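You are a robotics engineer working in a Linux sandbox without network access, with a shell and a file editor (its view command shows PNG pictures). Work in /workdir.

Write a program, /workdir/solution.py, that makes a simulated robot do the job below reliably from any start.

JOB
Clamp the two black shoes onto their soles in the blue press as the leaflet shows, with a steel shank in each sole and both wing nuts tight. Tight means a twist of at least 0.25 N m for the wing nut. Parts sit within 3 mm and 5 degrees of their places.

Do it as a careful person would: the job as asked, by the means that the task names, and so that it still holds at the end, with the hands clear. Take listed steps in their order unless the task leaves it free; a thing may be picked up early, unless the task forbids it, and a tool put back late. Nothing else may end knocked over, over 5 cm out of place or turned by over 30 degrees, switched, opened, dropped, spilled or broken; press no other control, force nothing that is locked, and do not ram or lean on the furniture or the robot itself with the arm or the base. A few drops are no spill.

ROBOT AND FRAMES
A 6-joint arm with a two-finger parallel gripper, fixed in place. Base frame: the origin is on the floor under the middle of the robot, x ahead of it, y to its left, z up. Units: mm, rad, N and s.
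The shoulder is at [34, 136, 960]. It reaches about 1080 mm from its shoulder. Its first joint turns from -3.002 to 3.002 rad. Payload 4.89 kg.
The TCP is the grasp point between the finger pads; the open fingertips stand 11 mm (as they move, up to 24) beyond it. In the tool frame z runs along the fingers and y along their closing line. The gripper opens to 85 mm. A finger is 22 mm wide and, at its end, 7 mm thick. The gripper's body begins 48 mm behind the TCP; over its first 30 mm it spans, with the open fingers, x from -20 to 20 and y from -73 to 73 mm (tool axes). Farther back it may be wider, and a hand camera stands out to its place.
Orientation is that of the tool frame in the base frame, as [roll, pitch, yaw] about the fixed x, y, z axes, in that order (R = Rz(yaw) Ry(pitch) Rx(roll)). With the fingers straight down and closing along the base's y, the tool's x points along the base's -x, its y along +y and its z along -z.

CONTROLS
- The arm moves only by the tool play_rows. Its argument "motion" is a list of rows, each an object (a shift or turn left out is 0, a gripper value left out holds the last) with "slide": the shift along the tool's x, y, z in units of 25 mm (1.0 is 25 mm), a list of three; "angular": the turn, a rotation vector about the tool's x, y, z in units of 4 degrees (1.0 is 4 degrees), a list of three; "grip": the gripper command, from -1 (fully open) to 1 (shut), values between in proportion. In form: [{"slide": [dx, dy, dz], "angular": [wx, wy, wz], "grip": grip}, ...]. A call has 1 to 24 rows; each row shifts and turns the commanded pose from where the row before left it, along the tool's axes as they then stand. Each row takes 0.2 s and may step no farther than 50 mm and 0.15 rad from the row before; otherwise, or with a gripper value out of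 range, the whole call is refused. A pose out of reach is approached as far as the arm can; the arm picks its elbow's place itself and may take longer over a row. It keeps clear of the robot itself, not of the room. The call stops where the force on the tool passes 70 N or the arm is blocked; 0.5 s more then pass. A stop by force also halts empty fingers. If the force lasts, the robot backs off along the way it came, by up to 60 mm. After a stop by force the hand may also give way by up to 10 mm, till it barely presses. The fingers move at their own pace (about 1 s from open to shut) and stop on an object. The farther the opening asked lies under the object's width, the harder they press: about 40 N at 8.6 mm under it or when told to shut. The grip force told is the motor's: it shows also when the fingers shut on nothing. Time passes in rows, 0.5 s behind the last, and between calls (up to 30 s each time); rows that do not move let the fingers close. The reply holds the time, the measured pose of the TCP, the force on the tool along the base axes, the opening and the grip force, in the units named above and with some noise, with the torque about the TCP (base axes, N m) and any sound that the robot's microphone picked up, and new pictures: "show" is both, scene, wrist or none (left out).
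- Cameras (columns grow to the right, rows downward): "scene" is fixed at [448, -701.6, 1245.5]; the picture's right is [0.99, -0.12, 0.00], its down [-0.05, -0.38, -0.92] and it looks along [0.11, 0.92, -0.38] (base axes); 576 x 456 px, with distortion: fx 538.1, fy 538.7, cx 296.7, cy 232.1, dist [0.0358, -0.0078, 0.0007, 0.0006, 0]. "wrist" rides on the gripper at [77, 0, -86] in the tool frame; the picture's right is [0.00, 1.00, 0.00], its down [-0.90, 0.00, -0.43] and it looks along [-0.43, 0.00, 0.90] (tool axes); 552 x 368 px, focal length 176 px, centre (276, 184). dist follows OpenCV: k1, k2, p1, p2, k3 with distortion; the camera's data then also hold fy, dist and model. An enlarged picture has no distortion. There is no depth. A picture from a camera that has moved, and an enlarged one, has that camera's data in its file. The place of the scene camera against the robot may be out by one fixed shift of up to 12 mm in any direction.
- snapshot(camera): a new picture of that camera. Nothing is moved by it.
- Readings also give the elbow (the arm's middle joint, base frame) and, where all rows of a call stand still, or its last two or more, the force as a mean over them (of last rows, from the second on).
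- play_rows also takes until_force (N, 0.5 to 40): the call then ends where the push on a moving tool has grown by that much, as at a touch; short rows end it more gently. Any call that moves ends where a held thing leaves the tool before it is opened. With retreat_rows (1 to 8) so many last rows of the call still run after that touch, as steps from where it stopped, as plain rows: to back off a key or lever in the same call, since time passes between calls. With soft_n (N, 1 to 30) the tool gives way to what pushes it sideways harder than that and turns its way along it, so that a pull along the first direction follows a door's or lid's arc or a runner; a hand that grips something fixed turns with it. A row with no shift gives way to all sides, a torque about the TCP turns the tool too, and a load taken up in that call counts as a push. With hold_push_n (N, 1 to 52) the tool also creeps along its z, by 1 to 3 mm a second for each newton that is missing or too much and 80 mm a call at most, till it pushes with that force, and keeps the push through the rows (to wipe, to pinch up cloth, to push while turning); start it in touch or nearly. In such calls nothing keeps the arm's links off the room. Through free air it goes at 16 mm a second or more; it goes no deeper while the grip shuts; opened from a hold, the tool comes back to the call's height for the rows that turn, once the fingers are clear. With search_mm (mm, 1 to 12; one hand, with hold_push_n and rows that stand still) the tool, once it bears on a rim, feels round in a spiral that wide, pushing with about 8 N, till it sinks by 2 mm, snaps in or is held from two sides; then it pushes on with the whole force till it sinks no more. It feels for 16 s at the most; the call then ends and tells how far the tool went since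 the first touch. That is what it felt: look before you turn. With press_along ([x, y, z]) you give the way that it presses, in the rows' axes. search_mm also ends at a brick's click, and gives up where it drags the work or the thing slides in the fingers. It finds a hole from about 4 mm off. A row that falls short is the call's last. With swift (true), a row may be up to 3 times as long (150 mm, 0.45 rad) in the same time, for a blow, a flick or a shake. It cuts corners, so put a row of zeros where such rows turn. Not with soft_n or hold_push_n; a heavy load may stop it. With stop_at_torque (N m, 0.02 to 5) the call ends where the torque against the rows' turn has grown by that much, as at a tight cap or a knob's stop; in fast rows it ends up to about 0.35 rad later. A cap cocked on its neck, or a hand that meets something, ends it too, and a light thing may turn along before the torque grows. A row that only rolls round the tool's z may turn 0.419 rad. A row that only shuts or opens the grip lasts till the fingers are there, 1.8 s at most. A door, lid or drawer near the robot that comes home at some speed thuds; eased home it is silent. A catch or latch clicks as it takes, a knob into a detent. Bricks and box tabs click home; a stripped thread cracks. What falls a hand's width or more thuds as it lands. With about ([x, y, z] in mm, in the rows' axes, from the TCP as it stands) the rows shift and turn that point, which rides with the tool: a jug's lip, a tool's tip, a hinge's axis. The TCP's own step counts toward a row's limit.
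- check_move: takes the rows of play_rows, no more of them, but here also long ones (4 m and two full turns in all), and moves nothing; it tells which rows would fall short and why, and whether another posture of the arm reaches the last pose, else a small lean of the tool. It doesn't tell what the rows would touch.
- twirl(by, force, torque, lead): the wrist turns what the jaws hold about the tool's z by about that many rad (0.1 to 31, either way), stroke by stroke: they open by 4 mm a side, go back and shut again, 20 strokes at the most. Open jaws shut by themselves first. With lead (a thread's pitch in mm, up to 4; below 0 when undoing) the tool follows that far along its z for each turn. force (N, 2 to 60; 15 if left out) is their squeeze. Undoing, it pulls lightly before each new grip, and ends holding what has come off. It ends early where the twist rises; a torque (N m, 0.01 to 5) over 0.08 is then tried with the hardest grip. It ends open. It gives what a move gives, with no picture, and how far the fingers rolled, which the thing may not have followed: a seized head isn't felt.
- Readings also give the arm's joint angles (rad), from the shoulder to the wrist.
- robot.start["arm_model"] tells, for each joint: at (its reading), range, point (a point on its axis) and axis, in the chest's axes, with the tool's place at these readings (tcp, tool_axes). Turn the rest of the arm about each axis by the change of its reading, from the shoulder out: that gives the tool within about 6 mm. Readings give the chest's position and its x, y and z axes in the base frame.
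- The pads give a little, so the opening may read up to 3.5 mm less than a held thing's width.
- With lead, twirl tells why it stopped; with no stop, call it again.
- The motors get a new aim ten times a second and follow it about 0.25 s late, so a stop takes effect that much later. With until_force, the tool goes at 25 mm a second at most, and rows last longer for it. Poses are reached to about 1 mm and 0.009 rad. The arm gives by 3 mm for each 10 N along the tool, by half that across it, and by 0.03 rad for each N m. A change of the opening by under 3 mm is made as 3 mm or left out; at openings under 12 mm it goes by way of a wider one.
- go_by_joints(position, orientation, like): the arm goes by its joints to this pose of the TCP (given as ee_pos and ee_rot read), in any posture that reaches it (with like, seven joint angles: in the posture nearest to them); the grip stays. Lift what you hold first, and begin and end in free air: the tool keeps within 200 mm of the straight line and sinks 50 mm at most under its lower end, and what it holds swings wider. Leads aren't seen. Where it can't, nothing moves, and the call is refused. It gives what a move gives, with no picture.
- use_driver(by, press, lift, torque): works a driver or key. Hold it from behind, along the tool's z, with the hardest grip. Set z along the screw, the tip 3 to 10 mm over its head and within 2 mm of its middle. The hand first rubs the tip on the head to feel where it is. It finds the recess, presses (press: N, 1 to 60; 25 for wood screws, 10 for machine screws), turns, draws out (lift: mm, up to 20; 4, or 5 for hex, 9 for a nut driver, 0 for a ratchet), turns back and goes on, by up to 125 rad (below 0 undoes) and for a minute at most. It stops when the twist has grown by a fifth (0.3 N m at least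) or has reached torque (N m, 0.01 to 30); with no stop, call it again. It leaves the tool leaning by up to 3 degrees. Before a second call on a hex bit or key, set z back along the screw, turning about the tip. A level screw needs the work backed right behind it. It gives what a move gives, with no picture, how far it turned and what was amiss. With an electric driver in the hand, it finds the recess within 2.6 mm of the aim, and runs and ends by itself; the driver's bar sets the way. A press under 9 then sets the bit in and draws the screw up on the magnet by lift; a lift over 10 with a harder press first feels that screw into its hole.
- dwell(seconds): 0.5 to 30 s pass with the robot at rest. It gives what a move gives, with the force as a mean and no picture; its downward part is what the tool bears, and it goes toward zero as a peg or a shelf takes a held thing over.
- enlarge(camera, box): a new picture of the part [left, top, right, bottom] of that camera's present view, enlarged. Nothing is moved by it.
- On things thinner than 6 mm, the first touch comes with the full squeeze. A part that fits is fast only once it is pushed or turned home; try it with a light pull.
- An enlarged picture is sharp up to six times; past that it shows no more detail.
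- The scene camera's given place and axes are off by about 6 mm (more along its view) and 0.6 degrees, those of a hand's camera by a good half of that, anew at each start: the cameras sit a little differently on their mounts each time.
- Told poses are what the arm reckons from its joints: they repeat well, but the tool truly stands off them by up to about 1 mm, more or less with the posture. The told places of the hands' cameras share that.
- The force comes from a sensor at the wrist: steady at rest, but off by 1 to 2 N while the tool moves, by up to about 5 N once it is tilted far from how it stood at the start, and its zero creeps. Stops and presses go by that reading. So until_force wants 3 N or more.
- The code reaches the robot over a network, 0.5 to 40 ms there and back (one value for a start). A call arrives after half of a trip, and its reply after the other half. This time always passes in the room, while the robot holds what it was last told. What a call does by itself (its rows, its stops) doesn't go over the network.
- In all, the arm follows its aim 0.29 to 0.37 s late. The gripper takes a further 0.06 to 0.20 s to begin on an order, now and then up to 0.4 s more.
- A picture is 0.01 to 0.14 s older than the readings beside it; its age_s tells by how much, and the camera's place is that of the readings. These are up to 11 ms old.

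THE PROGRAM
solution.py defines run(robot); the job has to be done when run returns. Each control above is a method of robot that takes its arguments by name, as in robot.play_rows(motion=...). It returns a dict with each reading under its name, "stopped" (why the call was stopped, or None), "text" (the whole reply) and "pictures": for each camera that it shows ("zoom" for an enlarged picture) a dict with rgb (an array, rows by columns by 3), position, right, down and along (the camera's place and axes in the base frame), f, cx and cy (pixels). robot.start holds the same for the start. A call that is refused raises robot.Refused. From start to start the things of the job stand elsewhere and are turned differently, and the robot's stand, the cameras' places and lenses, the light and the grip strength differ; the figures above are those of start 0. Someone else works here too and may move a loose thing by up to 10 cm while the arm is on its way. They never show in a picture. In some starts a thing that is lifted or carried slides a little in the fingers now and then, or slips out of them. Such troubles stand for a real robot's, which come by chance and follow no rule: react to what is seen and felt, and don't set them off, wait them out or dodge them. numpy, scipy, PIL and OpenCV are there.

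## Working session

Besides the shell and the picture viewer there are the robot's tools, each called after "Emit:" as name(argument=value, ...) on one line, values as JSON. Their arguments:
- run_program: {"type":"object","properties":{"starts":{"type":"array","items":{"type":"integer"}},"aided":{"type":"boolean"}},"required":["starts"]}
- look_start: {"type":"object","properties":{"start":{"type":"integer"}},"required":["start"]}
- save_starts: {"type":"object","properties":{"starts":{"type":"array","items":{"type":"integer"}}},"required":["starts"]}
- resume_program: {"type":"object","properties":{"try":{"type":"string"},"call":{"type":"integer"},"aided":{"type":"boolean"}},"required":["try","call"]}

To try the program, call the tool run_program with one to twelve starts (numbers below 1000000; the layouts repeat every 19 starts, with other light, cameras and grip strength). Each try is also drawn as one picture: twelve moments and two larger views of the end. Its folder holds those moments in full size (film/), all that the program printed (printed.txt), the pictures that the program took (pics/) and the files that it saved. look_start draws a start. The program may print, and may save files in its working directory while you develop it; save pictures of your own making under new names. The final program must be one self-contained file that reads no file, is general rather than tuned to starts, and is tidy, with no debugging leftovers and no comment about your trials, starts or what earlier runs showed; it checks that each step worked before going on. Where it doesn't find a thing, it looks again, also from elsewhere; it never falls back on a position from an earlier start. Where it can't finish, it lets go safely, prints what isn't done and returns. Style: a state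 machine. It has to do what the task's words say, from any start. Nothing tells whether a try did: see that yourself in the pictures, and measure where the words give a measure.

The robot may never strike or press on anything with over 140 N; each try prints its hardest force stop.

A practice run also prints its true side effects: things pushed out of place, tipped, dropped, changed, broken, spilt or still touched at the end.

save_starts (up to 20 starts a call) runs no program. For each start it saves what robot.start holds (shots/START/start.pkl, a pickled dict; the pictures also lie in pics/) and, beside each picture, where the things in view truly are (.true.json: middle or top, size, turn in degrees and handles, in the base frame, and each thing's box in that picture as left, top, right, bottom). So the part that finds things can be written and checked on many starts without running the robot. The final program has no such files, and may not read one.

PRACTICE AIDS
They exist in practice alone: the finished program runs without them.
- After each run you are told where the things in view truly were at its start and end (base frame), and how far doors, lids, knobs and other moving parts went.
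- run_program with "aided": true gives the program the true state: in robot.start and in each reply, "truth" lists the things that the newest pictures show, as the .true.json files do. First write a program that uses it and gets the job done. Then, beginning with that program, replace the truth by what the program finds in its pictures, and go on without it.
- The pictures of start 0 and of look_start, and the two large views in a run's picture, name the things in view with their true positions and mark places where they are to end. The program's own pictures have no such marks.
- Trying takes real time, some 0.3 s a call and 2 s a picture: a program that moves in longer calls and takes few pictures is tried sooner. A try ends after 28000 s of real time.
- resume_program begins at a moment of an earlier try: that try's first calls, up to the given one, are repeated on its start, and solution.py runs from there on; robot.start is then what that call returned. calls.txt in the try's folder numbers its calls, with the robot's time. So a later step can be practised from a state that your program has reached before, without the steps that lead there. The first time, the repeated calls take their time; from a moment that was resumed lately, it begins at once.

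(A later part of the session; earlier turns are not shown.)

```bash
cd /workdir; cat src/h_worker.py
```

```text
# ---------------------------------------------------------------- handling

CLEAR_OF_WINGS = 58
# The twist in N m that is aimed at, and the least that is taken for tight.
TIGHT_TORQUE, LEAST_TORQUE = 0.5, 0.35


class Worker:
    """Looks at things, takes them, sets them down and turns the wing nuts."""

    def __init__(self, robot):
        self.robot, self.arm = robot, Arm(robot)
        self.planner = Planner(self.arm)
        self.things = self.planner.things
        self.lens = robot.start["pictures"]["wrist"]
        self.home = self.arm.pose
        self.mount = inv(self.home) @ told_pose(self.lens)
        self.white = (0.0, 0.0)
        self.held = self.in_hand = self.grasp = self.taken_at = self.taken_width = None

    # ---- looking

    def picture(self, box):
        self.arm.rest()
        return self.robot.enlarge(camera="wrist", box=[int(edge) for edge in box])["pictures"]["zoom"]

    def look(self, box):
        picture = self.picture(box)
        fingers = fingers_shape(round(max(0, self.arm.opening - 3 * bool(self.held))))
        return View(picture, self.arm.pose @ self.mount, self.white, [(fingers, self.arm.pose)])

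    def look_at(self, shape, pose, margin=15.0):
        """A view that frames the shape at that pose."""
        size = np.array(self.lens["rgb"].shape[1::-1])
        points = apply(inv(self.arm.pose @ self.mount) @ pose, shape.points)
        scale = self.lens["f"] / np.maximum(points[:, 2:], 20)
        low = np.clip(((points[:, :2] - margin) * scale).min(axis=0) + size / 2, 0, size)
        high = np.clip(((points[:, :2] + margin) * scale).max(axis=0) + size / 2, 0, size)
        extent = size * max(0.25, *((high - low) / size))
        corner = np.clip((low + high - extent) / 2, 0, size - extent)
        return self.look([*corner, *(corner + extent)])

    def find_bench(self):
        """Finds the press, makes it the origin, and calibrates the hand's camera on it."""
        arm = self.arm
        arm.set_frame(shift(z=BENCH_HEIGHT))
        pictures = [self.robot.snapshot(camera=camera)["pictures"][camera] for camera in ("scene", "wrist")]
        views = [View(picture, inv(arm.frame) @ told_pose(picture)) for picture in pictures]
        press, score = best_fit(find_press(view, (-300, -700), (1100, 1100)) for view in views)
        print("press", score)
        if score < SEEN_AGAIN:
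            raise Retry("the press is not in sight")
        arm.set_frame(arm.frame @ flat(*press[:2, 3], 0, yaw_of(press)))
        self.move(shift(z=max(0, 320 - arm.aim[2, 3])) @ arm.aim, opening=FULL_OPENING)
        pictures, tools = [], []
        for pose in (hand(-10, 0, 300), hand(-10, 0, 300, -90), hand(-10, 0, 300, 90), hand(0, 0, 200)):
            self.move(hand(-10, 0, 300), pose)
            pictures.append(self.picture([110, 30, 442, 251]))
            tools.append(arm.pose)
        press, score = find_press(View(pictures[0], tools[0] @ self.mount), (-200, -200), (200, 200))
        print("press", score)
        if score < SEEN_AGAIN:
            raise Retry("the press is not where it seemed to be")
        mount, press, score = calibrate(pictures, tools, self.mount, press)
        print("press", score)
        if score < SEEN_AGAIN:
            raise Retry("the pictures of the press do not agree")
        self.mount = mount
        view = View(pictures[0], inv(press) @ tools[0] @ self.mount)
        footprints = np.linspace([[-90, y, PAD_TOP] for y in (SOLE_Y, -SOLE_Y)], [[30, y, PAD_TOP] for y in (SOLE_Y, -SOLE_Y)], 20)
        self.white = np.median(tint_of(sample(view.levels, view.project(footprints))), axis=(0, 1))
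        arm.set_frame(arm.frame @ press)

    def step_aside(self, count):
        """Moves the hand to another place beside the one it started at, to look from there."""
        self.arm.set_frame(np.eye(4))
        self.move(turn(EZ, 8 * (count % 3 + 1) * (-1) ** count) @ self.home)

    def look_from(self, station):
        self.travel(self.planner.within_reach(station), FULL_OPENING)
        return self.look([96, 0, 456, 240])

    def survey(self, things, line, fallen):
        """Looks for the things all along the bench. Doubtful finds are noted for a closer look."""
        views = [self.look_from(hand(line, y, 275)) for y in range(-450, 451, 150)]
        for thing in things:
            others = self.planner.obstacles(thing)
            under_saddles = [flat(*at[:2, 3], 0, yaw_of(at)) for shape, at in others if shape is SADDLE.shape]
            thing.pose, score = thing.kind.search(views, others, fallen, under_saddles if thing.kind is REST else ())
            if score < max(SEEN, thing.kind.sure) or fallen:
                thing.lose(thing.pose)

    def look_for(self, thing):
        """Looks for a lost thing near its hint, first widely and then closely."""
        hint, thing.hint, others = thing.hint, None, self.planner.obstacles(thing)
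        x, y = np.clip(hint[:2, 3], [-40, -400], [70, 390])
        views = [self.look_from(hand(x + ahead, y + aside, 260)) for ahead, aside in ((-20, -70), (-20, 70), (70, 0))]
        below = [shift(z=-fall) @ hint for fall in np.arange(0, hint[2, 3] + 10, 10)]
        pose, score = thing.kind.search(views, others, True, below)
        if pose is not None:
            x, y = np.clip(pose[:2, 3] + [30, 0], [-60, -410], [130, 400])
            views = []
            for aside in (60, -60):
                self.travel(self.planner.within_reach(hand(x, y + aside, 200)))
                views.append(self.look_at(thing.shape, pose, 30))
            pose, score = thing.kind.search(views, others, True, [pose])
        thing.pose = pose if score > thing.kind.sure else None

    def measure(self, thing, views, rough=False):
        others, pose = self.planner.obstacles(thing), thing.pose
        if rough and thing.kind is NUT and tilt_of(pose) < 45:
            pose, _ = best_fit(NUT.fit(pose @ turn(EZ, yaw), views, others, 3) for yaw in range(-84, 90, 12))
        if rough:
            pose, _ = thing.kind.polish(pose, views, others)
        pose, score = thing.kind.settle(pose, views, others)
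        if score < SEEN_AGAIN:
            thing.lose(thing.pose)
            raise Retry(f"the {thing.name} is not where it should be")
        thing.pose = pose

    def has_slid(self, just_taken=False):
        """Measures how the held thing sits in the fingers, and tells whether that has changed."""
        self.check_hold()
        thing = self.held
        view = self.look_at(thing.shape, self.arm.pose @ self.in_hand)
        self.check_hold()
        tool, others = self.arm.pose, self.planner.obstacles(thing)
        shape = thing.shape.narrowed(self.arm.opening / SOLE_WAIST) if thing.name == "sole" else thing.shape
        shape = shape.colourless if thing.kind in STEEL else shape
        before, pads = tool @ self.in_hand, tool @ shift(z=fingertip(self.arm.opening) - 6)

        def swung(pitches):
            return best_fit(align(shape, pads @ turn(EY, pitch) @ inv(pads) @ before, [view],
                                  np.r_[3, 0.7, 3, np.radians([0.3, 5, 1])], 5, others, pads) for pitch in pitches)

        same, same_score = align(shape, before, [view], np.r_[0, 0.7, 0, np.radians([0, 0, 1])], 1.5, others, pads)
        slid, slid_score = swung((0, 5, -5))
        if slid_score < SEEN:
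            slid, slid_score = swung(range(-60, 61, 5))
        marks = view.edges_of(shape, same, others)[0][:, 0]
        rays = [apply(pose, marks) - view.eye for pose in (same, slid)]
        seen_shift = np.linalg.norm(np.cross(unit(rays[0]), rays[1]), axis=1).max(initial=0)
        changed = seen_shift > 0.7 and slid_score > same_score + 0.08 + 0.004 * seen_shift
        if changed or just_taken:
            self.in_hand = inv(tool) @ (slid if changed else same)
        self.debug = (same_score, slid_score, seen_shift, inv(pads) @ slid @ inv(same) @ pads)
        return changed

    def check_hold(self):
        arm, thing = self.arm, self.held
        if thing is None or arm.opening > 2.5 and abs(arm.opening - self.taken_width) < 6:
            return
        if arm.opening <= 2.5 or thing.kind is WASHER:
            self.held = None
            thing.lose(arm.pose @ self.in_hand)
            raise Dropped(f"the {thing.name} has slipped out of the fingers")
        self.taken_width = arm.opening
        self.in_hand = inv(arm.pose) @ shift(z=-25) @ arm.pose @ self.in_hand
        raise Retry(f"the {thing.name} has nearly slipped out of the fingers")

    # ---- moving

    def travel(self, goal, opening=None, **options):
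        """Goes to the goal by a clear way. The fingers narrow before it and widen after it."""
        arm = self.arm
        if opening is not None and opening < arm.opening - 3:
            arm.grip(opening)
        cargo = [(fingers_shape(round(arm.opening)), np.eye(4))]
        if self.held:
            cargo.append((self.held.shape, self.in_hand))
        way = self.planner.way(goal, cargo, self.planner.obstacles(self.held))
        self.move(*way, step=25 if self.held else 45, **options)
        if opening is not None and opening > arm.opening + 3:
            arm.grip(opening)

    def move(self, *poses, **options):
        stopped = self.arm.move(*poses, **options)
        if stopped:
            self.arm.rest()
            self.check_hold()
            raise Retry(f"the arm stopped: {stopped}")

    def hover(self, goal, points):
        """Comes down to the goal until the points, in the tool frame, truly stand over their places."""
        for allowed in np.linspace(0.2, 0.5, 8) * (1 + np.ptp(points, axis=0).max() / 400):
            self.move(nudged(goal, np.r_[1, 1, 4, [0.012] * 3]), goal, goal)
            if np.linalg.norm((apply(self.arm.pose, points) - apply(goal, points))[:, :2], axis=1).max() < allowed:
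                break

    def look_aside(self, thing):
        """A view of the thing from its side, which shows its height and how it leans."""
        across = 130 * unit(np.cross(thing.pose[:3, 0], EZ) if thing.shape.ball[1] > 30 else EY)
        x, y, z = min((thing.pose[:3, 3] + across, thing.pose[:3, 3] - across), key=lambda spot: np.hypot(spot[0] + 99, spot[1]))
        station = hand(*np.clip([x + 40, y], [-100, -470], [100, 460]), max(z + 80, 130 if abs(y) > 230 else 185))
        self.travel(self.planner.within_reach(station), FULL_OPENING)
        return self.look_at(thing.shape, thing.pose, 25)

    def inspect(self, thing):
        """Measures a thing from above and from its side."""
        x, y, z = thing.pose[:3, 3]
        if np.linalg.norm(apply(inv(self.arm.aim), [x, y, z]) - 90 * EZ) > 95:
            self.travel(self.planner.within_reach(hand(min(x, 120), np.clip(y, -470, 460), max(z + 80, 185))), FULL_OPENING)
        self.measure(thing, [self.look_at(thing.shape, thing.pose), self.look_aside(thing)], rough=True)

    def tell_ends(self, saddle):
        """Finds which end of an upright saddle has the leg, which does not show from above."""
        views, others = [self.look_aside(saddle)], self.planner.obstacles(saddle)
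        saddle.pose, _ = SADDLE.polish(saddle.pose, views, others, [turn(EZ, 180)])
        self.measure(saddle, views)

    def take(self, thing, grasp):
        arm, planned = self.arm, thing.pose
        if thing.kind is SADDLE and tilt_of(planned) < 45 and planned[2, 3] < REST_TOP:
            self.tell_ends(thing)
        above = planned @ grasp.pose @ shift(z=-STAND_OFF)
        cramped = clearance([(fingers_shape(FULL_OPENING), above)], self.planner.obstacles(), 6) < 6
        self.travel(above, grasp.opening if cramped else FULL_OPENING)
        views = [self.look_at(thing.shape, planned)]
        self.measure(thing, views, rough=True)
        if thing.kind.offset(planned, thing.pose) > 5:
            raise Retry(f"the {thing.name} lies otherwise than expected")
        arm.grip(grasp.opening)
        self.move(thing.pose @ grasp.pose @ shift(z=-25), step=5, until_force=10)
        views.append(self.look_at(thing.shape, thing.pose))
        self.measure(thing, views)
        goal = thing.pose @ grasp.pose
        arm.move(goal @ shift(z=-22), goal @ shift(z=grasp.dig), step=3, until_force=6)
        if (inv(goal) @ arm.pose)[2, 3] < -2.5:
            thing.lose(thing.pose)
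            raise Retry(f"something is in the way to the {thing.name}")
        views.append(self.look_at(thing.shape, thing.pose))
        self.measure(thing, views)
        arm.grip(0)
        if not 0.75 * grasp.width - 1 < arm.opening < grasp.width + 5:
            arm.grip(grasp.opening)
            raise Retry(f"the fingers missed the {thing.name}")
        self.held, self.grasp, self.taken_at, self.taken_width = thing, grasp, arm.pose, arm.opening
        self.in_hand = inv(arm.pose) @ thing.pose
        self.in_hand = shift(y=-(self.in_hand @ grasp.pose @ shift(z=fingertip(grasp.width)))[1, 3]) @ self.in_hand
        self.move(shift(z=30) @ arm.aim, step=8)
        self.has_slid(just_taken=True)

    def set_down(self, target, goal):
        """Carries the held thing to the goal and lowers it home."""
        arm, thing = self.arm, self.held
        marks = thing.shape.bounds if target.marks is None else target.marks

        def tool_at(height):
            tool = shift(z=height) @ goal @ inv(self.in_hand)
            if apart(tool, goal @ self.grasp.pose)[1] > 15:
                raise Retry(f"the {thing.name} has swung round in the fingers")
            return tool

        def height():
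            return np.mean(apply(arm.pose @ self.in_hand, marks) - apply(goal, marks), axis=0)[2] - target.drop

        self.travel(tool_at(target.entry + 30))
        self.has_slid()
        for _ in range(5):
            self.move(tool_at(target.entry + 25), tool_at(target.entry + 7), step=5, until_force=10)
            self.hover(tool_at(target.entry + 3), apply(self.in_hand, marks))
            if self.has_slid():
                continue
            arm.move(shift(z=(target.drop or -3) - target.entry - 3) @ arm.aim, step=2, until_force=7)
            if height() > 2.5 and target.tight:
                arm.move(shift(z=-height() - 1) @ arm.aim, step=1, until_force=8)
            if height() > 2.5 and target.tight:
                arm.play([{}] * 4, arm.aim, hold_push_n=8, search_mm=4, press_along=(-arm.aim[2, :3]).tolist())
            if abs(arm.opening - self.taken_width) > 6:
                thing.lose(goal)
                self.let_go()
                raise Dropped(f"the {thing.name} has left the fingers at its place")
            if height() < (2.5 if target.tight else 7):
                return
            self.move(shift(z=target.entry + 5 - height()) @ arm.aim, step=5)
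        raise Retry(f"the {thing.name} does not go home")

    def lay_down(self, tool, **options):
        """Carries the held thing, however it may hang, to above that tool pose and lowers it until it touches."""
        hangs = max(0, -apply(tool @ self.in_hand, self.held.shape.points)[:, 2].min())
        self.travel(shift(z=25 + hangs) @ tool, **options)
        self.arm.move(shift(z=-1) @ tool, step=3, until_force=7)
        self.check_hold()

    def nudge(self, shank, home):
        """Wipes a shank's raised end off the edge of the recess with the shut fingers."""
        arm, end = self.arm, np.copysign(shank.shape.bounds[1, 0] + 11, shank.pose[2, 0])
        height = PAD_TOP + SOLE_FLOOR + fingertip(0)
        start = hand(*apply(shank.pose, [1.1 * end, 0, 0])[:2], height)
        self.travel(shift(z=20) @ start, 0)
        arm.move(shift(z=-2) @ start, step=2, until_force=4)
        arm.move(shift(*apply(home, [0.98 * end, 0, 0])[:2] - start[:2, 3]) @ arm.aim, step=1, until_force=8)
        self.move(shift(z=STAND_OFF) @ arm.aim, step=20)

    def free_hand(self):
        """Puts back or lets go what the hand holds, and draws the hand clear."""
        arm = self.arm
        arm.rest()
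        self.check_hold()
        if self.held:
            self.put_back()
            return
        if arm.reading["finger_force"] > 5 and arm.opening > 2.5:
            arm.grip(arm.opening + 10)
        if clearance([(fingers_shape(round(arm.opening)), arm.aim)], self.planner.obstacles(), 20) < 20:
            arm.move(arm.aim @ shift(z=-30), step=8)
        arm.move(shift(z=max(0, 200 - arm.aim[2, 3])) @ arm.aim, step=20)

    def put_back(self):
        """Lowers the held thing where it was taken or, failing that, where the hand is, and lets it go."""
        arm, thing = self.arm, self.held
        try:
            self.lay_down(self.taken_at, until_force=15)
        except Dropped:
            raise
        except Retry:
            arm.move(shift(z=25 - arm.aim[2, 3]) @ arm.aim, step=4, until_force=7)
        thing.lose(arm.pose @ inv(self.taken_at) @ thing.pose)
        self.let_go()

    def let_go(self, opening=0):
        """Opens the fingers and draws them back. A sole that clings to one is pressed down and let go anew."""
        arm, thing, tool = self.arm, self.held, self.arm.aim
        opening = max(opening, self.grasp.opening, arm.opening + 5)
        for last_try in (False, False, True):
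            for width in np.arange(opening, self.grasp.width + 3, -11)[::-1]:
                arm.grip(width)
            self.held = None
            self.move(tool @ shift(z=-25), step=8)
            self.move(tool @ shift(z=-STAND_OFF), step=20)
            if last_try or thing.name != "sole" or not self.came_along(thing, tool):
                return
            arm.move(tool @ shift(z=5), step=4, until_force=7)
            arm.grip(0)

    def came_along(self, thing, left_at):
        """Whether the thing shows at one of the fingers rather than where the hand left it."""
        tool, play = self.arm.pose, (self.arm.opening - self.taken_width) / 2
        views, others = [self.look_at(thing.shape, tool @ self.in_hand)], self.planner.obstacles(thing)
        stayed, *came = (thing.kind.polish(carrier @ self.in_hand, views, others, wobble=4)[1]
                         for carrier in (left_at, tool @ shift(y=play), tool @ shift(y=-play)))
        return max(came) > max(stayed, SEEN_AGAIN)

    # ---- wing nuts

    def twist(self, seat, degrees, step, **options):
        """Turns the hand clockwise down the stud's thread. Returns why it stopped early, or None."""
        arm = self.arm
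        angles = np.linspace(0, degrees, int(np.ceil(degrees / step)) + 1)[1:25]
        poses = [seat @ flat(0, 0, -THREAD_PITCH * angle / 360, -angle) @ inv(seat) @ arm.aim for angle in angles]
        return arm.play(rows_through(arm.aim, poses), poses[-1], **options)

    def stroke(self, nut, seat, **options):
        """Turns the gripped nut on as far as the wrist goes. Returns whether it met resistance."""
        before = heading_of(self.arm.pose)
        stopped = self.twist(seat, before + 90, 8, stop_at_torque=0.22, **options)
        turned = (before - heading_of(self.arm.pose) + 45) % 360 - 45
        nut.pose = flat(*seat[:2, 3], nut.pose[2, 3] - THREAD_PITCH * turned / 360, yaw_of(nut.pose) - turned)
        return bool(stopped) and "torque" in stopped

    def start_thread(self, nut, seat):
        """Gives the held nut its first turn on the stud's tip, under a light push."""
        nut.pose, self.held = self.arm.pose @ self.in_hand, None
        self.stroke(nut, seat, hold_push_n=5)

    def grip_nut(self, nut, seat):
        """Takes a nut on its stud by the hub, with the wrist wound back as far as the wings allow."""
        arm, height = self.arm, max(nut.pose[2, 3], seat[2, 3]) + 2.5 + fingertip(HUB_WIDTH)
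        tool = hand(*seat[:2, 3], height, 20 + wrap(yaw_of(nut.pose) - HUB_FLAT - 20, 180))
        if apart(arm.aim, tool)[0] > 10:
            self.travel(shift(z=40) @ tool, CLEAR_OF_WINGS)
            self.move(tool, step=5, until_force=8)
        else:
            arm.grip(CLEAR_OF_WINGS)
            middle = (heading_of(arm.aim) + heading_of(tool)) / 2
            self.move(hand(*tool[:3, 3], middle), tool)
        arm.rest()
        zero = arm.torque[2]
        arm.grip(0)
        if not 16 < arm.opening < 28:
            raise Retry("the fingers missed the wing nut")
        return zero

    def run_down(self, nut, seat):
        """Turns the nut down its stud until it bears."""
        for options in [{"hold_push_n": 5}] + [{}] * 18:
            self.grip_nut(nut, seat)
            if self.stroke(nut, seat, **options):
                break
        self.leave_nut(nut)
        if nut.pose[2, 3] > seat[2, 3] + 3:
            raise Retry("the wing nut stands too high")

    def tighten(self, nut, seat):
        """Turns the nut on in small steps. Returns the steady twist that it bore."""
        arm, borne = self.arm, 0.0
        zero = self.grip_nut(nut, seat)
        for _ in range(50):
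            self.twist(seat, 3, 3)
            arm.rest()
            borne = arm.torque[2] - zero
            if borne > TIGHT_TORQUE:
                break
        self.leave_nut(nut)
        return borne

    def leave_nut(self, nut):
        """Lets go of a nut on its stud and sees how it stands."""
        self.arm.grip(CLEAR_OF_WINGS)
        self.move(shift(z=40) @ self.arm.aim, step=15)
        self.measure(nut, [self.look_at(nut.shape, nut.pose)], rough=True)
```

```bash
cd /workdir; cat src/i_job.py
```

```text
# ---------------------------------------------------------------- the job

SIDES = {1: "left ", -1: "right ", 0: ""}
# The leaflet's steps, each a kind of thing and the side of the press that it goes to.
STEPS = [(SOLES[1], 1), (SOLES[-1], -1), (SHANK, 1), (SHANK, -1), (SHOES[1], 1), (SHOES[-1], -1),
         (SADDLE, 1), (SADDLE, -1), (BEAM, 0), (WASHER, 1), (WASHER, -1), (NUT, 1), (NUT, -1)]
SURVEY_LINES = (55, 125, -20)
MOST_TROUBLES, MOST_ERRANDS = 15, 12

State = enum.Enum("State", "CALIBRATE SURVEY SEARCH CHOOSE FETCH PLACE CHECK NUDGE THREAD RUN_DOWN TIGHTEN "
                           "RECOVER FINISH DONE")


def sits_well(kind, miss):
    """Whether a thing that misses its target by this pose needs no more moving."""
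    aside, above = np.linalg.norm(miss[:2, 3]), miss[2, 3]
    if kind is NUT:
        return aside < 4 and abs(above + 5) < 9 and tilt_of(miss) < 12
    if kind is WASHER:
        return aside < 2.5 and abs(above) < 2.5 and tilt_of(miss) < 10
    rise = np.max(np.abs(miss[2, :2]) * np.ptp(kind.shape.bounds, axis=0)[:2])
    level = rise < (1.6 if kind is SHANK else 6) and miss[2, 2] > 0
    straight = abs(yaw_of(miss)) < (1.6 if kind is SADDLE else 3.5)
    return level and straight and np.hypot(aside, above) < 2.2


class Job:
    """The state machine. Each state is a method that returns the next state."""

    def __init__(self, robot):
        self.robot, self.worker = robot, Worker(robot)
        self.arm, self.planner, self.things = self.worker.arm, self.worker.planner, self.worker.things
        self.placed, self.snug, self.tight = {}, set(), set()
        self.handled = []
        self.errand = self.step = None
        self.calibrated = False
        self.progress = self.troubles = self.surveys = self.errands = 0

    def run(self):
        state = State.CALIBRATE
        while state is not State.DONE:
            try:
                state = getattr(self, state.name.lower())()
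            except (Retry, self.robot.Refused) as trouble:
                print(f"{state.name}: {trouble}")
                self.note(trouble, state)
                state = State.RECOVER if self.troubles < MOST_TROUBLES else State.FINISH

    def note(self, trouble, state):
        """Counts the trouble against the step and the grasp. A fall casts doubt on the uppermost parts."""
        self.troubles += 1
        if isinstance(trouble, Dropped):
            for sides in ((1, 0), (-1, 0)):
                self.handled += [thing for (_, side), thing in self.placed.items() if side in sides][-1:]
        elif state in (State.FETCH, State.PLACE):
            self.planner.failures[self.errand.grasp] += 1

    # ---- states

    def calibrate(self):
        self.worker.find_bench()
        self.calibrated = True
        return State.SURVEY

    def survey(self):
        """Looks for the missing things all along the bench, each time from another line."""
        missing = [thing for thing in self.things if thing.pose is None]
        line = SURVEY_LINES[self.surveys]
        self.surveys += 1
        self.worker.survey(missing, line, fallen=missing != self.things)
        return State.SEARCH

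    def search(self):
        for thing in self.things:
            if thing.hint is not None:
                self.worker.look_for(thing)
        return State.CHECK

    def choose(self):
        """Plans the leaflet's next step, or an errand that makes it possible."""
        if self.slack_nuts():
            return State.RUN_DOWN
        step = next((step for step in STEPS if step not in self.placed), None)
        if step is None:
            return State.TIGHTEN
        target, (kind, _) = self.target_of(*step), step
        spare = sorted((thing for thing in self.loose() if thing.kind is kind),
                       key=lambda thing: apart(thing.pose, target.poses[0])[0])
        if spare and sits_well(kind, target.miss(spare[0])):
            self.finish_step(step, spare[0])
            return State.CHOOSE
        missing = [thing.kind for thing in self.things if thing.pose is None]
        if missing and (kind in missing or self.troubles or not self.placed) and self.surveys < len(SURVEY_LINES):
            return State.SURVEY
        self.errands += 1
        if not spare or self.errands > MOST_ERRANDS:
            return State.FINISH
        thing, miss = spare[0], target.miss(spare[0])
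        if kind is SHANK and np.all(np.abs(miss[:3, 3]) < [12, 1.5, 3]) and self.errands % 3:
            self.errand = Errand(thing, None, target, thing.pose @ inv(miss), thing.pose @ inv(miss), 0)
            return State.NUDGE
        self.errand = self.plan(thing, target)
        self.step = step if self.errand.target is target else None
        return State.FETCH

    def fetch(self):
        """Takes the errand's thing. If it is to go onto a rest, that is seen to be still there first."""
        for rest in self.loose():
            if rest.kind is REST and apart(rest.pose, self.errand.outcome)[0] < REST_TOP + 15:
                planned = rest.pose
                self.worker.inspect(rest)
                if REST.offset(planned, rest.pose) > 2:
                    return State.CHOOSE
        self.handled.append(self.errand.thing)
        self.worker.take(self.errand.thing, self.errand.grasp)
        return State.PLACE

    def place(self):
        errand = self.errand
        if errand.target.makeshift:
            self.worker.lay_down(errand.goal @ errand.grasp.pose)
        else:
            self.worker.set_down(errand.target, errand.goal)
        if self.step and errand.thing.kind is NUT:
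            return State.THREAD
        errand.thing.pose = errand.outcome
        self.worker.let_go(errand.target.opening)
        return State.CHECK

    def check(self):
        """Measures how the things that were handled or may have been hit lie now."""
        while self.handled:
            thing = self.handled.pop()
            if thing.pose is not None and thing not in self.handled:
                self.worker.inspect(thing)
        return State.CHOOSE

    def nudge(self):
        self.handled.append(self.errand.thing)
        self.worker.nudge(self.errand.thing, self.errand.goal)
        return State.CHECK

    def thread(self):
        self.worker.start_thread(self.errand.thing, self.seat(self.step[1]))
        self.finish_step(self.step, self.errand.thing)
        return State.RUN_DOWN

    def run_down(self):
        for side in self.slack_nuts():
            self.handled = [self.placed[NUT, side]]
            self.worker.run_down(self.placed[NUT, side], self.seat(side))
            self.handled = []
            self.snug.add(side)
        return State.CHOOSE

    def tighten(self):
        """Tightens the nuts in turn, and the first once more, which the second may have eased."""
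        for side in (-1, 1, -1):
            self.handled = [self.placed[NUT, side]]
            self.tight.discard(side)
            borne = self.worker.tighten(self.placed[NUT, side], self.seat(side))
            print(f"the {SIDES[side]}wing nut bears {borne:.2f} N m")
            if borne < LEAST_TORQUE:
                self.snug.discard(side)
                raise Retry("a wing nut is not tight")
            self.tight.add(side)
        return State.FINISH

    def recover(self):
        """Frees the hand. What was being handled no longer counts as placed until it is seen to be."""
        if not self.calibrated:
            self.worker.step_aside(self.troubles)
            return State.CALIBRATE
        self.placed = {step: thing for step, thing in self.placed.items() if thing not in self.handled}
        self.worker.free_hand()
        return State.SEARCH

    def finish(self):
        with contextlib.suppress(Retry, self.robot.Refused):
            self.worker.free_hand()
        self.arm.move(shift(z=max(0, 300 - self.arm.aim[2, 3])) @ self.arm.aim)
        undone = [f"the {SIDES[side]}{kind.name} is not in place" for kind, side in STEPS if (kind, side) not in self.placed]
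        undone += [f"the {SIDES[side]}wing nut is not tight" for side in (1, -1) if side not in self.tight]
        print("Not done: " + "; ".join(undone) if undone else "Done.")
        return State.DONE

    # ---- what goes where

    def finish_step(self, step, thing):
        self.placed[step] = thing
        if len(self.placed) > self.progress:
            self.progress = len(self.placed)
            self.troubles = self.surveys = self.errands = 0
            self.planner.failures.clear()

    def slack_nuts(self):
        return [side for kind, side in self.placed if kind is NUT and side not in self.snug]

    def loose(self):
        return [thing for thing in self.things if thing.pose is not None and thing not in self.placed.values()]

    def seat(self, side):
        return shift(STUD_X, side * STUD_Y, BEAM_TOP + 2)

    def target_of(self, kind, side):
        if kind.name == "sole":
            return Target([shift(0, side * SOLE_Y, PAD_TOP)], GUIDE_HEIGHT)
        if kind is SHANK or kind.name == "shoe":
            sole = self.placed[SOLES[side], side].pose
            sole = flat(*sole[:2, 3], PAD_TOP, yaw_of(sole))
            if kind is SHANK:
                return Target(kind.twins(sole @ shift(*RECESS * [1, side, 1])), 2, drop=5)
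            return Target([sole @ shift(z=SOLE_FLOOR)], 7)
        if kind is SADDLE:
            hole = apply(self.placed[SHOES[side], side].pose, LAST_HOLE)
            return Target([shift(*hole - [SADDLE_PIN_X, 0, SADDLE_BAR_Z])], 18,
                          marks=[[SADDLE_PIN_X, 0, 0]], tight=True)
        if kind is BEAM:
            return Target(kind.twins(flat(STUD_X, 0, BEAM_TOP - 9, 90)), STUD_TOP - COLLAR_TOP, tight=True)
        if kind is WASHER:
            return Target(kind.twins(self.seat(side) @ shift(z=-2)), 17, drop=7, marks=[[0, 0, 0]], tight=True)
        on_tip = flat(STUD_X, side * STUD_Y, STUD_TOP - 5, 90 + HUB_FLAT)
        return Target(kind.twins(on_tip), 5, marks=[[0, 0, 0]], tight=True, headings=(0, 180))

    def rolled_onto_rest(self, thing):
        """A target from which a saddle or the beam, held on its side, rights itself on a free rest."""
        half_width, bottom = thing.shape.bounds[1, 1], SADDLE_BAR_Z if thing.kind is SADDLE else thing.shape.bounds[0, 2]
        rests = [rest for rest in self.loose() if rest.kind is REST]
        poses, outcomes = [], []
        for rest, yaw, x, side in itertools.product(rests, (0, 180), (0, 9), (1, -1)):
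            edge = shift(0, side * half_width, bottom)
            upright = rest.pose @ flat(0, 0, REST_TOP - bottom, yaw) @ shift(x)
            rolled = upright @ edge @ turn(EX, -45 * side) @ inv(edge)
            if clearance([(thing.shape, rolled), (thing.shape, upright)], self.planner.obstacles(thing, rest), 4) >= 4:
                poses.append(rolled)
                outcomes.append(upright)
        return Target(poses, opening=70, outcomes=outcomes)

    def plan(self, thing, target):
        """The errand that brings the thing to the target, or one that rights it or clears the way for it."""
        planner, loose = self.planner, self.loose()
        loads = planner.loads_on(thing, thing.pose) + planner.loads_on(thing, target.poses[0])
        tilt, axis = tilt_of(thing.pose), unit(np.cross(thing.pose[2, :3], EZ))
        postures = [[thing.kind.resting(thing.pose)] * 2]
        if tilt > 150:
            postures = [[grounded(thing.shape, turn(EX, sign * roll)) for roll in (130, 90)] for sign in (1, -1)]
        if tilt > 45 and thing.kind in (SADDLE, BEAM):
            target = self.rolled_onto_rest(thing)
        elif (25 if thing.kind is WASHER else 45) < tilt <= 150:
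            postures = [[grounded(thing.shape, turn(axis, roll)) for roll in (37, 0)]]

        def clearings(place):
            for other in planner.neighbours(thing, 60):
                if other in loose and planner.errand(thing, place, without=other):
                    yield planner.errand(other, planner.parking(other))

        def options():
            for load in loads:
                if load in loose:
                    yield planner.errand(load, planner.parking(load))
            yield planner.errand(thing, target)
            yield from (errand for errand in clearings(target) if errand and errand.cost < MAKESHIFT)
            for aslant, posture in postures:
                yield planner.stopover(thing, target, aslant, posture)
            yield from clearings(target)
            aside = planner.parking(thing)
            yield planner.errand(thing, aside)
            yield from clearings(aside)

        errand = next(filter(None, options()), None)
        if errand is None:
            thing.lose(thing.pose)
            raise Retry(f"the {thing.name} cannot be taken as it lies")
        return errand


def run(robot):
    Job(robot).run()
```

```bash
cd /workdir; cat src/f_bench.py; cat src/b_arm.py
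```

```text
# ---------------------------------------------------------------- what lies on the bench

# The scores from which a thing counts as found: in a survey, and where it is expected.
SEEN, SEEN_AGAIN = 0.5, 0.38


def best_fit(fits):
    return max(fits, key=lambda fit: fit[1], default=(None, 0.0))


def tumbled(core, step):
    """Ways to turn a bar end for end, and to roll it in such steps about the x axis through the core."""
    return [shift(*core) @ turn(EZ, yaw) @ turn(EX, roll) @ shift(*-core)
            for yaw in (0, 180) for roll in range(0, 360, step)][1:]


def grounded(shape, pose):
    """The pose raised or lowered until the shape touches the bench top."""
    return shift(z=-apply(pose, shape.points)[:, 2].min()) @ pose


class Kind:
    """A kind of loose thing, the postures in which it lies ready, the rolls and leans with which it may land,
    and the perches on which it may get caught. Upright on the bench top, it stands at the slope.

    It looks the same after a turn by period about its z, and much the same after the flips or, if it has fallen,
    the tumbles; cell is the size of its details, and wobble how many degrees it may lean out of a posture.
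    In a close search, other things' edges score less than sure for it."""

    def __init__(self, name, shape, postures=(np.eye(4),), period=360, cell=4.0, wobble=1.0, side=0,
                 flips=(), tumbles=(), rolls=(0,), slope=0.0, leans=(), perches=(), sure=0.44):
        self.name, self.shape, self.side, self.sure = name, shape, side, sure
        self.flips, self.tumbles = flips, tumbles or flips
        self.postures, self.perches, self.period, self.cell, self.wobble = postures, perches, period, cell, wobble
        self.landings = [grounded(shape, turn(EX, roll) if roll else turn(EY, slope)) for roll in rolls]
        self.leanings = [grounded(shape, turn(EY, lean)) for lean in leans]

    def mirrors(self, pose):
        """Whether the thing is a slanting washer, which shows the colours around it instead of its own."""
        return self is WASHER and abs(pose[2, 2]) < 0.95

    def fit(self, pose, views, others, reach, wobble=0.3):
        """The pose refined in the nearest views, and a score for its edges and colours."""
        shape, trust = self.shape, 1.0
        views = [view for view in views if view.shows(apply(pose, shape.skin)).mean() > 0.3]
        if self.mirrors(pose):
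            views = [view for view in views if abs(unit(view.eye - pose[:3, 3]) @ pose[:3, 2]) > 0.35
                     and view.shows(apply(pose, shape.skin), others).mean() > 0.7]
            shape, trust = shape.colourless, 0.75 if len(views) > 1 else 0.62
        views = sorted(views, key=lambda view: np.linalg.norm(view.eye - pose[:3, 3]))[:3]
        yaw = np.degrees(reach / shape.ball[1]) if self.period or tilt_of(pose) > 20 else 0
        pose, score = align(shape, pose, views, spread_of(reach, reach, wobble, yaw), reach, others)
        sunk = -apply(pose, shape.points)[:, 2].min()
        if sunk > 1.5:
            pose, raised = align(shape, shift(z=sunk) @ pose, views, spread_of(reach, 0, 0, yaw), reach, others)
            score = max(raised, score - 0.01 * sunk)
        matches = [view.colour_match(shape, pose, others) for view in views]
        in_sight = max(map(len, matches), default=0) / len(shape.skin)
        if in_sight == 0:
            return pose, 0.0
        trust *= min(1.0, 0.4 + 1.2 * in_sight) * min(1.0, 0.55 + 0.5 * np.concatenate(matches).mean())
        return pose, score * trust

    def settle(self, pose, views, others):
        """Refines a pose that is nearly right; it stays level unless it is seen to lean."""
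        leaning, leaning_score = self.fit(pose, views, others, 2, max(1.5, self.wobble / 2))
        up = leaning[:3, :3] @ self.resting(leaning, self.postures)[2, :3]
        if up[2] > np.cos(np.radians(1 + self.wobble)):
            level, score = self.fit(nudged(leaning, np.r_[0, 0, 0, np.cross(up, EZ)]), views, others, 1.5, 0)
            if score > leaning_score - 0.03:
                return level, score
        return leaning, leaning_score

    def polish(self, pose, views, others, flips=(), wobble=0.0):
        """The best fit from several places and leans around a pose."""
        wobble, length = max(wobble, self.wobble), self.shape.ball[1]
        starts = [shift(z=z) @ pose for z in (0, -5, 5)] + [pose @ shift(x) for x in (-10, 10) if length > 30]
        pose, score = best_fit(self.fit(start, views, others, 4) for start in starts)
        pose, score = best_fit([(pose, score), *(self.fit(pose @ flip, views, others, 4) for flip in flips)])
        leans = [0 * EX, *(sign * pose[:3, axis] for sign in (1, -1) for axis in range(3) if abs(pose[2, axis]) < 0.7)]
        leaning, leaning_score = best_fit(
            self.fit(nudged(pose, np.r_[0, 0, 0, np.radians(1.3 * wobble) * lean]), views, others, 3, wobble)
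            for lean in (leans if wobble > 3 else leans[:1]))
        return (leaning, leaning_score) if leaning_score > score + 0.012 else (pose, score)

    def search(self, views, others, fallen=False, guesses=()):
        """The likeliest pose anywhere in the views, and its score."""
        def promise(hit):
            matches = np.concatenate([view.colour_match(self.shape, hit[1]) for view in views])
            return hit[0] * (0.8 if self.mirrors(hit[1]) else 0.4 + 0.6 * matches.sum() / max(len(matches), 1))

        def taken(pose):
            skin = apply(pose, self.shape.skin)
            depths = {ROOM: 1, **{kind.shape: 5 for kind in ON_BENCH if kind.name == self.name}}
            return any(np.mean(shape.distance(apply(inv(at), skin)) < depths.get(shape, -4)) > 0.25
                       for shape, at in others)

        def possible(pose):
            bearers = [other for other in others if other[0] is not ROOM]
            borne = apply(pose, self.shape.points)[:, 2].min() < 25 or clearance([(self.shape, pose)], bearers, 9) < 9
            return borne and not taken(pose) and (self is not SHANK or abs(pose[2, 2]) > 0.6)

        tried, most = [], (100 if self is WASHER else 30) if fallen else 10
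        for _, pose in sorted((hit for view in views for hit in view.hits(self, fallen)), key=promise, reverse=True):
            if len(tried) < most and not any(self.offset(pose, other) < 4 for other in tried) and possible(pose):
                tried.append(pose)
        fits = [self.fit(pose, views, others, 6) for pose in [*tried, *guesses, *self.perches * fallen]]
        fits = sorted((fit for fit in fits if possible(fit[0])), key=lambda fit: -fit[1])
        fits = [self.polish(pose, views, others, self.tumbles if fallen else self.flips, 10 * fallen)
                for pose, score in fits[:4 if fallen else 2] if score > 0.25]
        return best_fit(fit for fit in fits if possible(fit[0]))

    def resting(self, pose, postures=()):
        """Of these postures and those in which the thing lies on the bench top, the nearest to the pose."""
        return max([*postures, *self.landings], key=lambda posture: pose[2, :3] @ posture[2, :3])

    def twins(self, pose):
        """The poses in which the thing looks the same as in this one."""
        return [pose @ turn(EZ, yaw) for yaw in range(0, 360, self.period or 30)]

    def offset(self, a, b):
        return np.linalg.norm(apply(a, self.shape.skin) - apply(b, self.shape.skin), axis=1).mean()


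BEAM = Kind("beam", beam_shape(), [shift(z=9)], 180, rolls=(0, 90), tumbles=[turn(EX, roll) for roll in range(30, 180, 30)])
SHOES = {side: Kind("shoe", shoe_shape(side), side=side, rolls=(0, 118, -110)) for side in (1, -1)}
SOLES = {side: Kind("sole", sole_shape(side), side=side) for side in (1, -1)}
BOARD = Kind("board", board_shape(), flips=[turn(EZ, 180)])
REST = Kind("rest", rest_shape(), cell=2.5, flips=[turn(EZ, 180), flat(12, 0, 0, 180)])
SHANK = Kind("shank", shank_shape(), [shift(z=2), shift(z=18)], 180, 2.5, leans=(-18, 18), sure=0.78)
WASHER = Kind("washer", washer_shape(), [shift(z=2), shift(z=18)], 0, 2.0, 3.0, leans=(-30, 30, -55, 55), sure=0.5,
              perches=[flat(STUD_X, side * STUD_Y, STUD_TOP - 3, yaw) @ shift(3) @ turn(EY, lean)
                       for side, yaw, lean in itertools.product((1, -1), range(0, 360, 30), (40, 70))])
NUT = Kind("wing nut", nut_shape(), [shift(z=2)], 180, 1.5, 6.0, rolls=(0, 90, -90, 127, -127))
SADDLE = Kind("saddle", saddle_shape(),
              [shift(z=13) @ turn(EX, 90), shift(z=13) @ turn(EX, -90), shift(z=37),
               shift(z=18) @ turn(EY, -10.7), shift(z=31) @ turn(EX, 180)],
              360, 2.5, 6.0, rolls=(0, 90, -90, 180), slope=-10.7, sure=0.58,
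              flips=tumbled(SADDLE_BAR, 180), tumbles=tumbled(SADDLE_BAR, 30))
STEEL = (SHANK, WASHER)
ON_BENCH = [BEAM, *SHOES.values(), *SOLES.values(), BOARD, BOARD, SHANK, SHANK, WASHER, WASHER,
            NUT, NUT, SADDLE, SADDLE, REST, REST]


# ---------------------------------------------------------------- the arm

FULL_OPENING = 85.0


def fingertip(opening):
    """How far the fingertips stand beyond the TCP at this opening."""
    return np.sqrt(57.5 ** 2 - (opening / 2 - 5.6) ** 2) - 33.0


class Kinematics:
    """The arm's chain, from robot.start["arm_model"], in the base frame."""

    SPARE = np.array([0.1, 0.1, 0.25, 0.1, 0.1, 0.1])

    def __init__(self, start):
        model = start["arm_model"]
        chest = shift(*start["chest position"])
        chest[:3, :3] = np.array(start["chest axes"]).T
        self.zero = np.array(model["at"])
        self.limits = np.array(model["range"])
        self.joints = np.flatnonzero(self.limits[:, 1] > self.limits[:, 0])
        self.points = apply(chest, model["point"])
        self.axes = unit(np.array(model["axis"]) @ chest[:3, :3].T)
        tool = shift(*model["tcp"])
        tool[:3, :3] = Rotation.from_matrix(np.array(model["tool_axes"]).T).as_matrix()
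        self.tool = chest @ tool

    def forward(self, angles):
        """The tool's pose, and a point on each joint's axis with that axis."""
        chain, points, axes = np.eye(4), [], []
        for j in self.joints:
            points.append(apply(chain, self.points[j]))
            axes.append(chain[:3, :3] @ self.axes[j])
            link = spin(self.axes[j] * (angles[j] - self.zero[j]))
            link[:3, 3] = self.points[j] - link[:3, :3] @ self.points[j]
            chain = chain @ link
        return chain @ self.tool, np.array(points), np.array(axes)

    def solve(self, goal):
        """Joint angles that reach the goal with room to spare, the elbow up, or None."""
        angles = self.zero.copy()
        there, here = (pose[:3, 3] - self.points[0] for pose in (goal, self.tool))
        angles[0] += np.arctan2(np.cross(here, there)[2], here[:2] @ there[:2])
        angles[-1] += np.radians(yaw_of(inv(self.forward(angles)[0]) @ goal))
        for _ in range(14):
            tool, points, axes = self.forward(angles)
            error = difference(tool, goal) * [1, 1, 1, 300, 300, 300]
            if np.linalg.norm(error) < 1:
                angles[-1] = wrap(angles[-1], 2 * np.pi)
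                low, high = self.limits[self.joints].T
                moving = angles[self.joints]
                inside = np.all((moving > low + self.SPARE) & (moving < high - self.SPARE))
                wrist_bent = np.linalg.norm(np.cross(axes[3], axes[5])) > 0.45
                return angles if inside and wrist_bent else None
            jacobian = np.c_[np.cross(axes, tool[:3, 3] - points), 300 * axes].T
            step = np.linalg.solve(jacobian.T @ jacobian + 25 * np.eye(6), jacobian.T @ error)
            angles[self.joints] += step * min(1.0, 0.5 / np.abs(step).max())
        return None


class Arm:
    """Moves the tool to poses in the bench frame and keeps the newest readings.

    Rows add to the arm's aim, about which the measured pose scatters, so the aim is
    followed with a Kalman filter."""

    SCATTER = np.diag(np.r_[[0.35] * 3, [0.003] * 3] ** 2)

    def __init__(self, robot):
        self.robot = robot
        self.kinematics = Kinematics(robot.start)
        self.frame = np.eye(4)
        self.reading = robot.start
        self.aim, self.doubt = self.pose, self.SCATTER

    @property
    def pose(self):
        told = shift(*self.reading["ee_pos"])
        told[:3, :3] = Rotation.from_euler("xyz", self.reading["ee_rot"]).as_matrix()
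        return inv(self.frame) @ told

    @property
    def angles(self):
        return np.array(self.reading["joint angles"])

    @property
    def opening(self):
        return self.reading["width"]

    @property
    def force(self):
        told = self.reading.get("mean force", self.reading["contact_force"])
        return np.array(told) @ self.frame[:3, :3]

    @property
    def torque(self):
        return np.array(self.reading["torque"]) @ self.frame[:3, :3]

    def reach(self, pose):
        """The last joint's angle and the hand's and wrist's bodies at a pose, or None if it is out of reach."""
        angles = self.kinematics.solve(self.frame @ pose)
        if angles is None:
            return None
        elbow, first, second = apply(inv(self.frame), self.kinematics.forward(angles)[1][2:5])
        third = apply(pose, EZ * apply(inv(pose), second))
        links = [pointing(first, elbow), pointing(first, second), pointing(second, third)]
        return angles[-1], [(PALM, pose), *((LINK, link) for link in links)]

    def set_frame(self, frame):
        self.frame, self.aim = frame, inv(frame) @ self.frame @ self.aim

    def play(self, rows, aim, **options):
        """Plays rows that lead to the aim. Returns why the arm stopped early, or None."""
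        self.reading = self.robot.play_rows(motion=rows, **options)
        stopped = self.reading["stopped"]
        distance, angle = apart(aim, self.pose)
        if stopped or "hold_push_n" in options or distance > 8 or angle > 2:
            self.aim, self.doubt = self.pose, 9 * self.SCATTER
            return stopped or (None if "hold_push_n" in options else "fell short")
        lever = np.eye(6)
        lever[:3, 3:] = np.cross(aim[:3, 3] - self.aim[:3, 3], np.eye(3))
        doubt = lever @ self.doubt @ lever.T + 0.02 * self.SCATTER
        if max(apart(aim, self.aim)) > 2:
            gain = doubt @ np.linalg.inv(doubt + self.SCATTER)
            aim, doubt = nudged(aim, gain @ difference(aim, self.pose)), doubt - gain @ doubt
        self.aim, self.doubt = aim, doubt + self.SCATTER * (distance > 1.8)
        return None

    def move(self, *poses, step=45.0, turn_step=0.14, opening=None, **options):
        """Straight moves through the poses. Returns why the arm stopped early, or None."""
        stations = list(subdivide(self.aim, poses, step, turn_step))
        for first in range(0, len(stations), 24):
            batch = stations[first:first + 24]
            rows = rows_through(self.aim, batch)
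            if opening is not None:
                rows[0]["grip"] = grip_value(opening)
            stopped = self.play(rows, batch[-1], **options)
            if stopped:
                return stopped
        return None

    def grip(self, opening):
        self.play([{"grip": grip_value(opening)}, {}, {}], self.aim)

    def rest(self):
        self.play([{}, {}, {}], self.aim)


def rows_through(here, poses):
    steps = [inv(a) @ b for a, b in zip([here, *poses], poses)]
    return [{"slide": np.round(step[:3, 3] / 25, 6).tolist(),
             "angular": np.round(np.degrees(rotvec_of(step)) / 4, 6).tolist()} for step in steps]


def grip_value(opening):
    return float(np.clip(1 - 2 * opening / FULL_OPENING, -1, 1))


def subdivide(here, poses, step, turn_step):
    for goal in poses:
        delta = difference(here, goal)
        count = int(max(1, np.ceil(np.linalg.norm(delta[:3]) / step),
                        np.ceil(np.linalg.norm(delta[3:]) / min(turn_step, 0.5))))
        for k in range(1, count + 1):
            yield nudged(here, delta * k / count)
        here = goal
```

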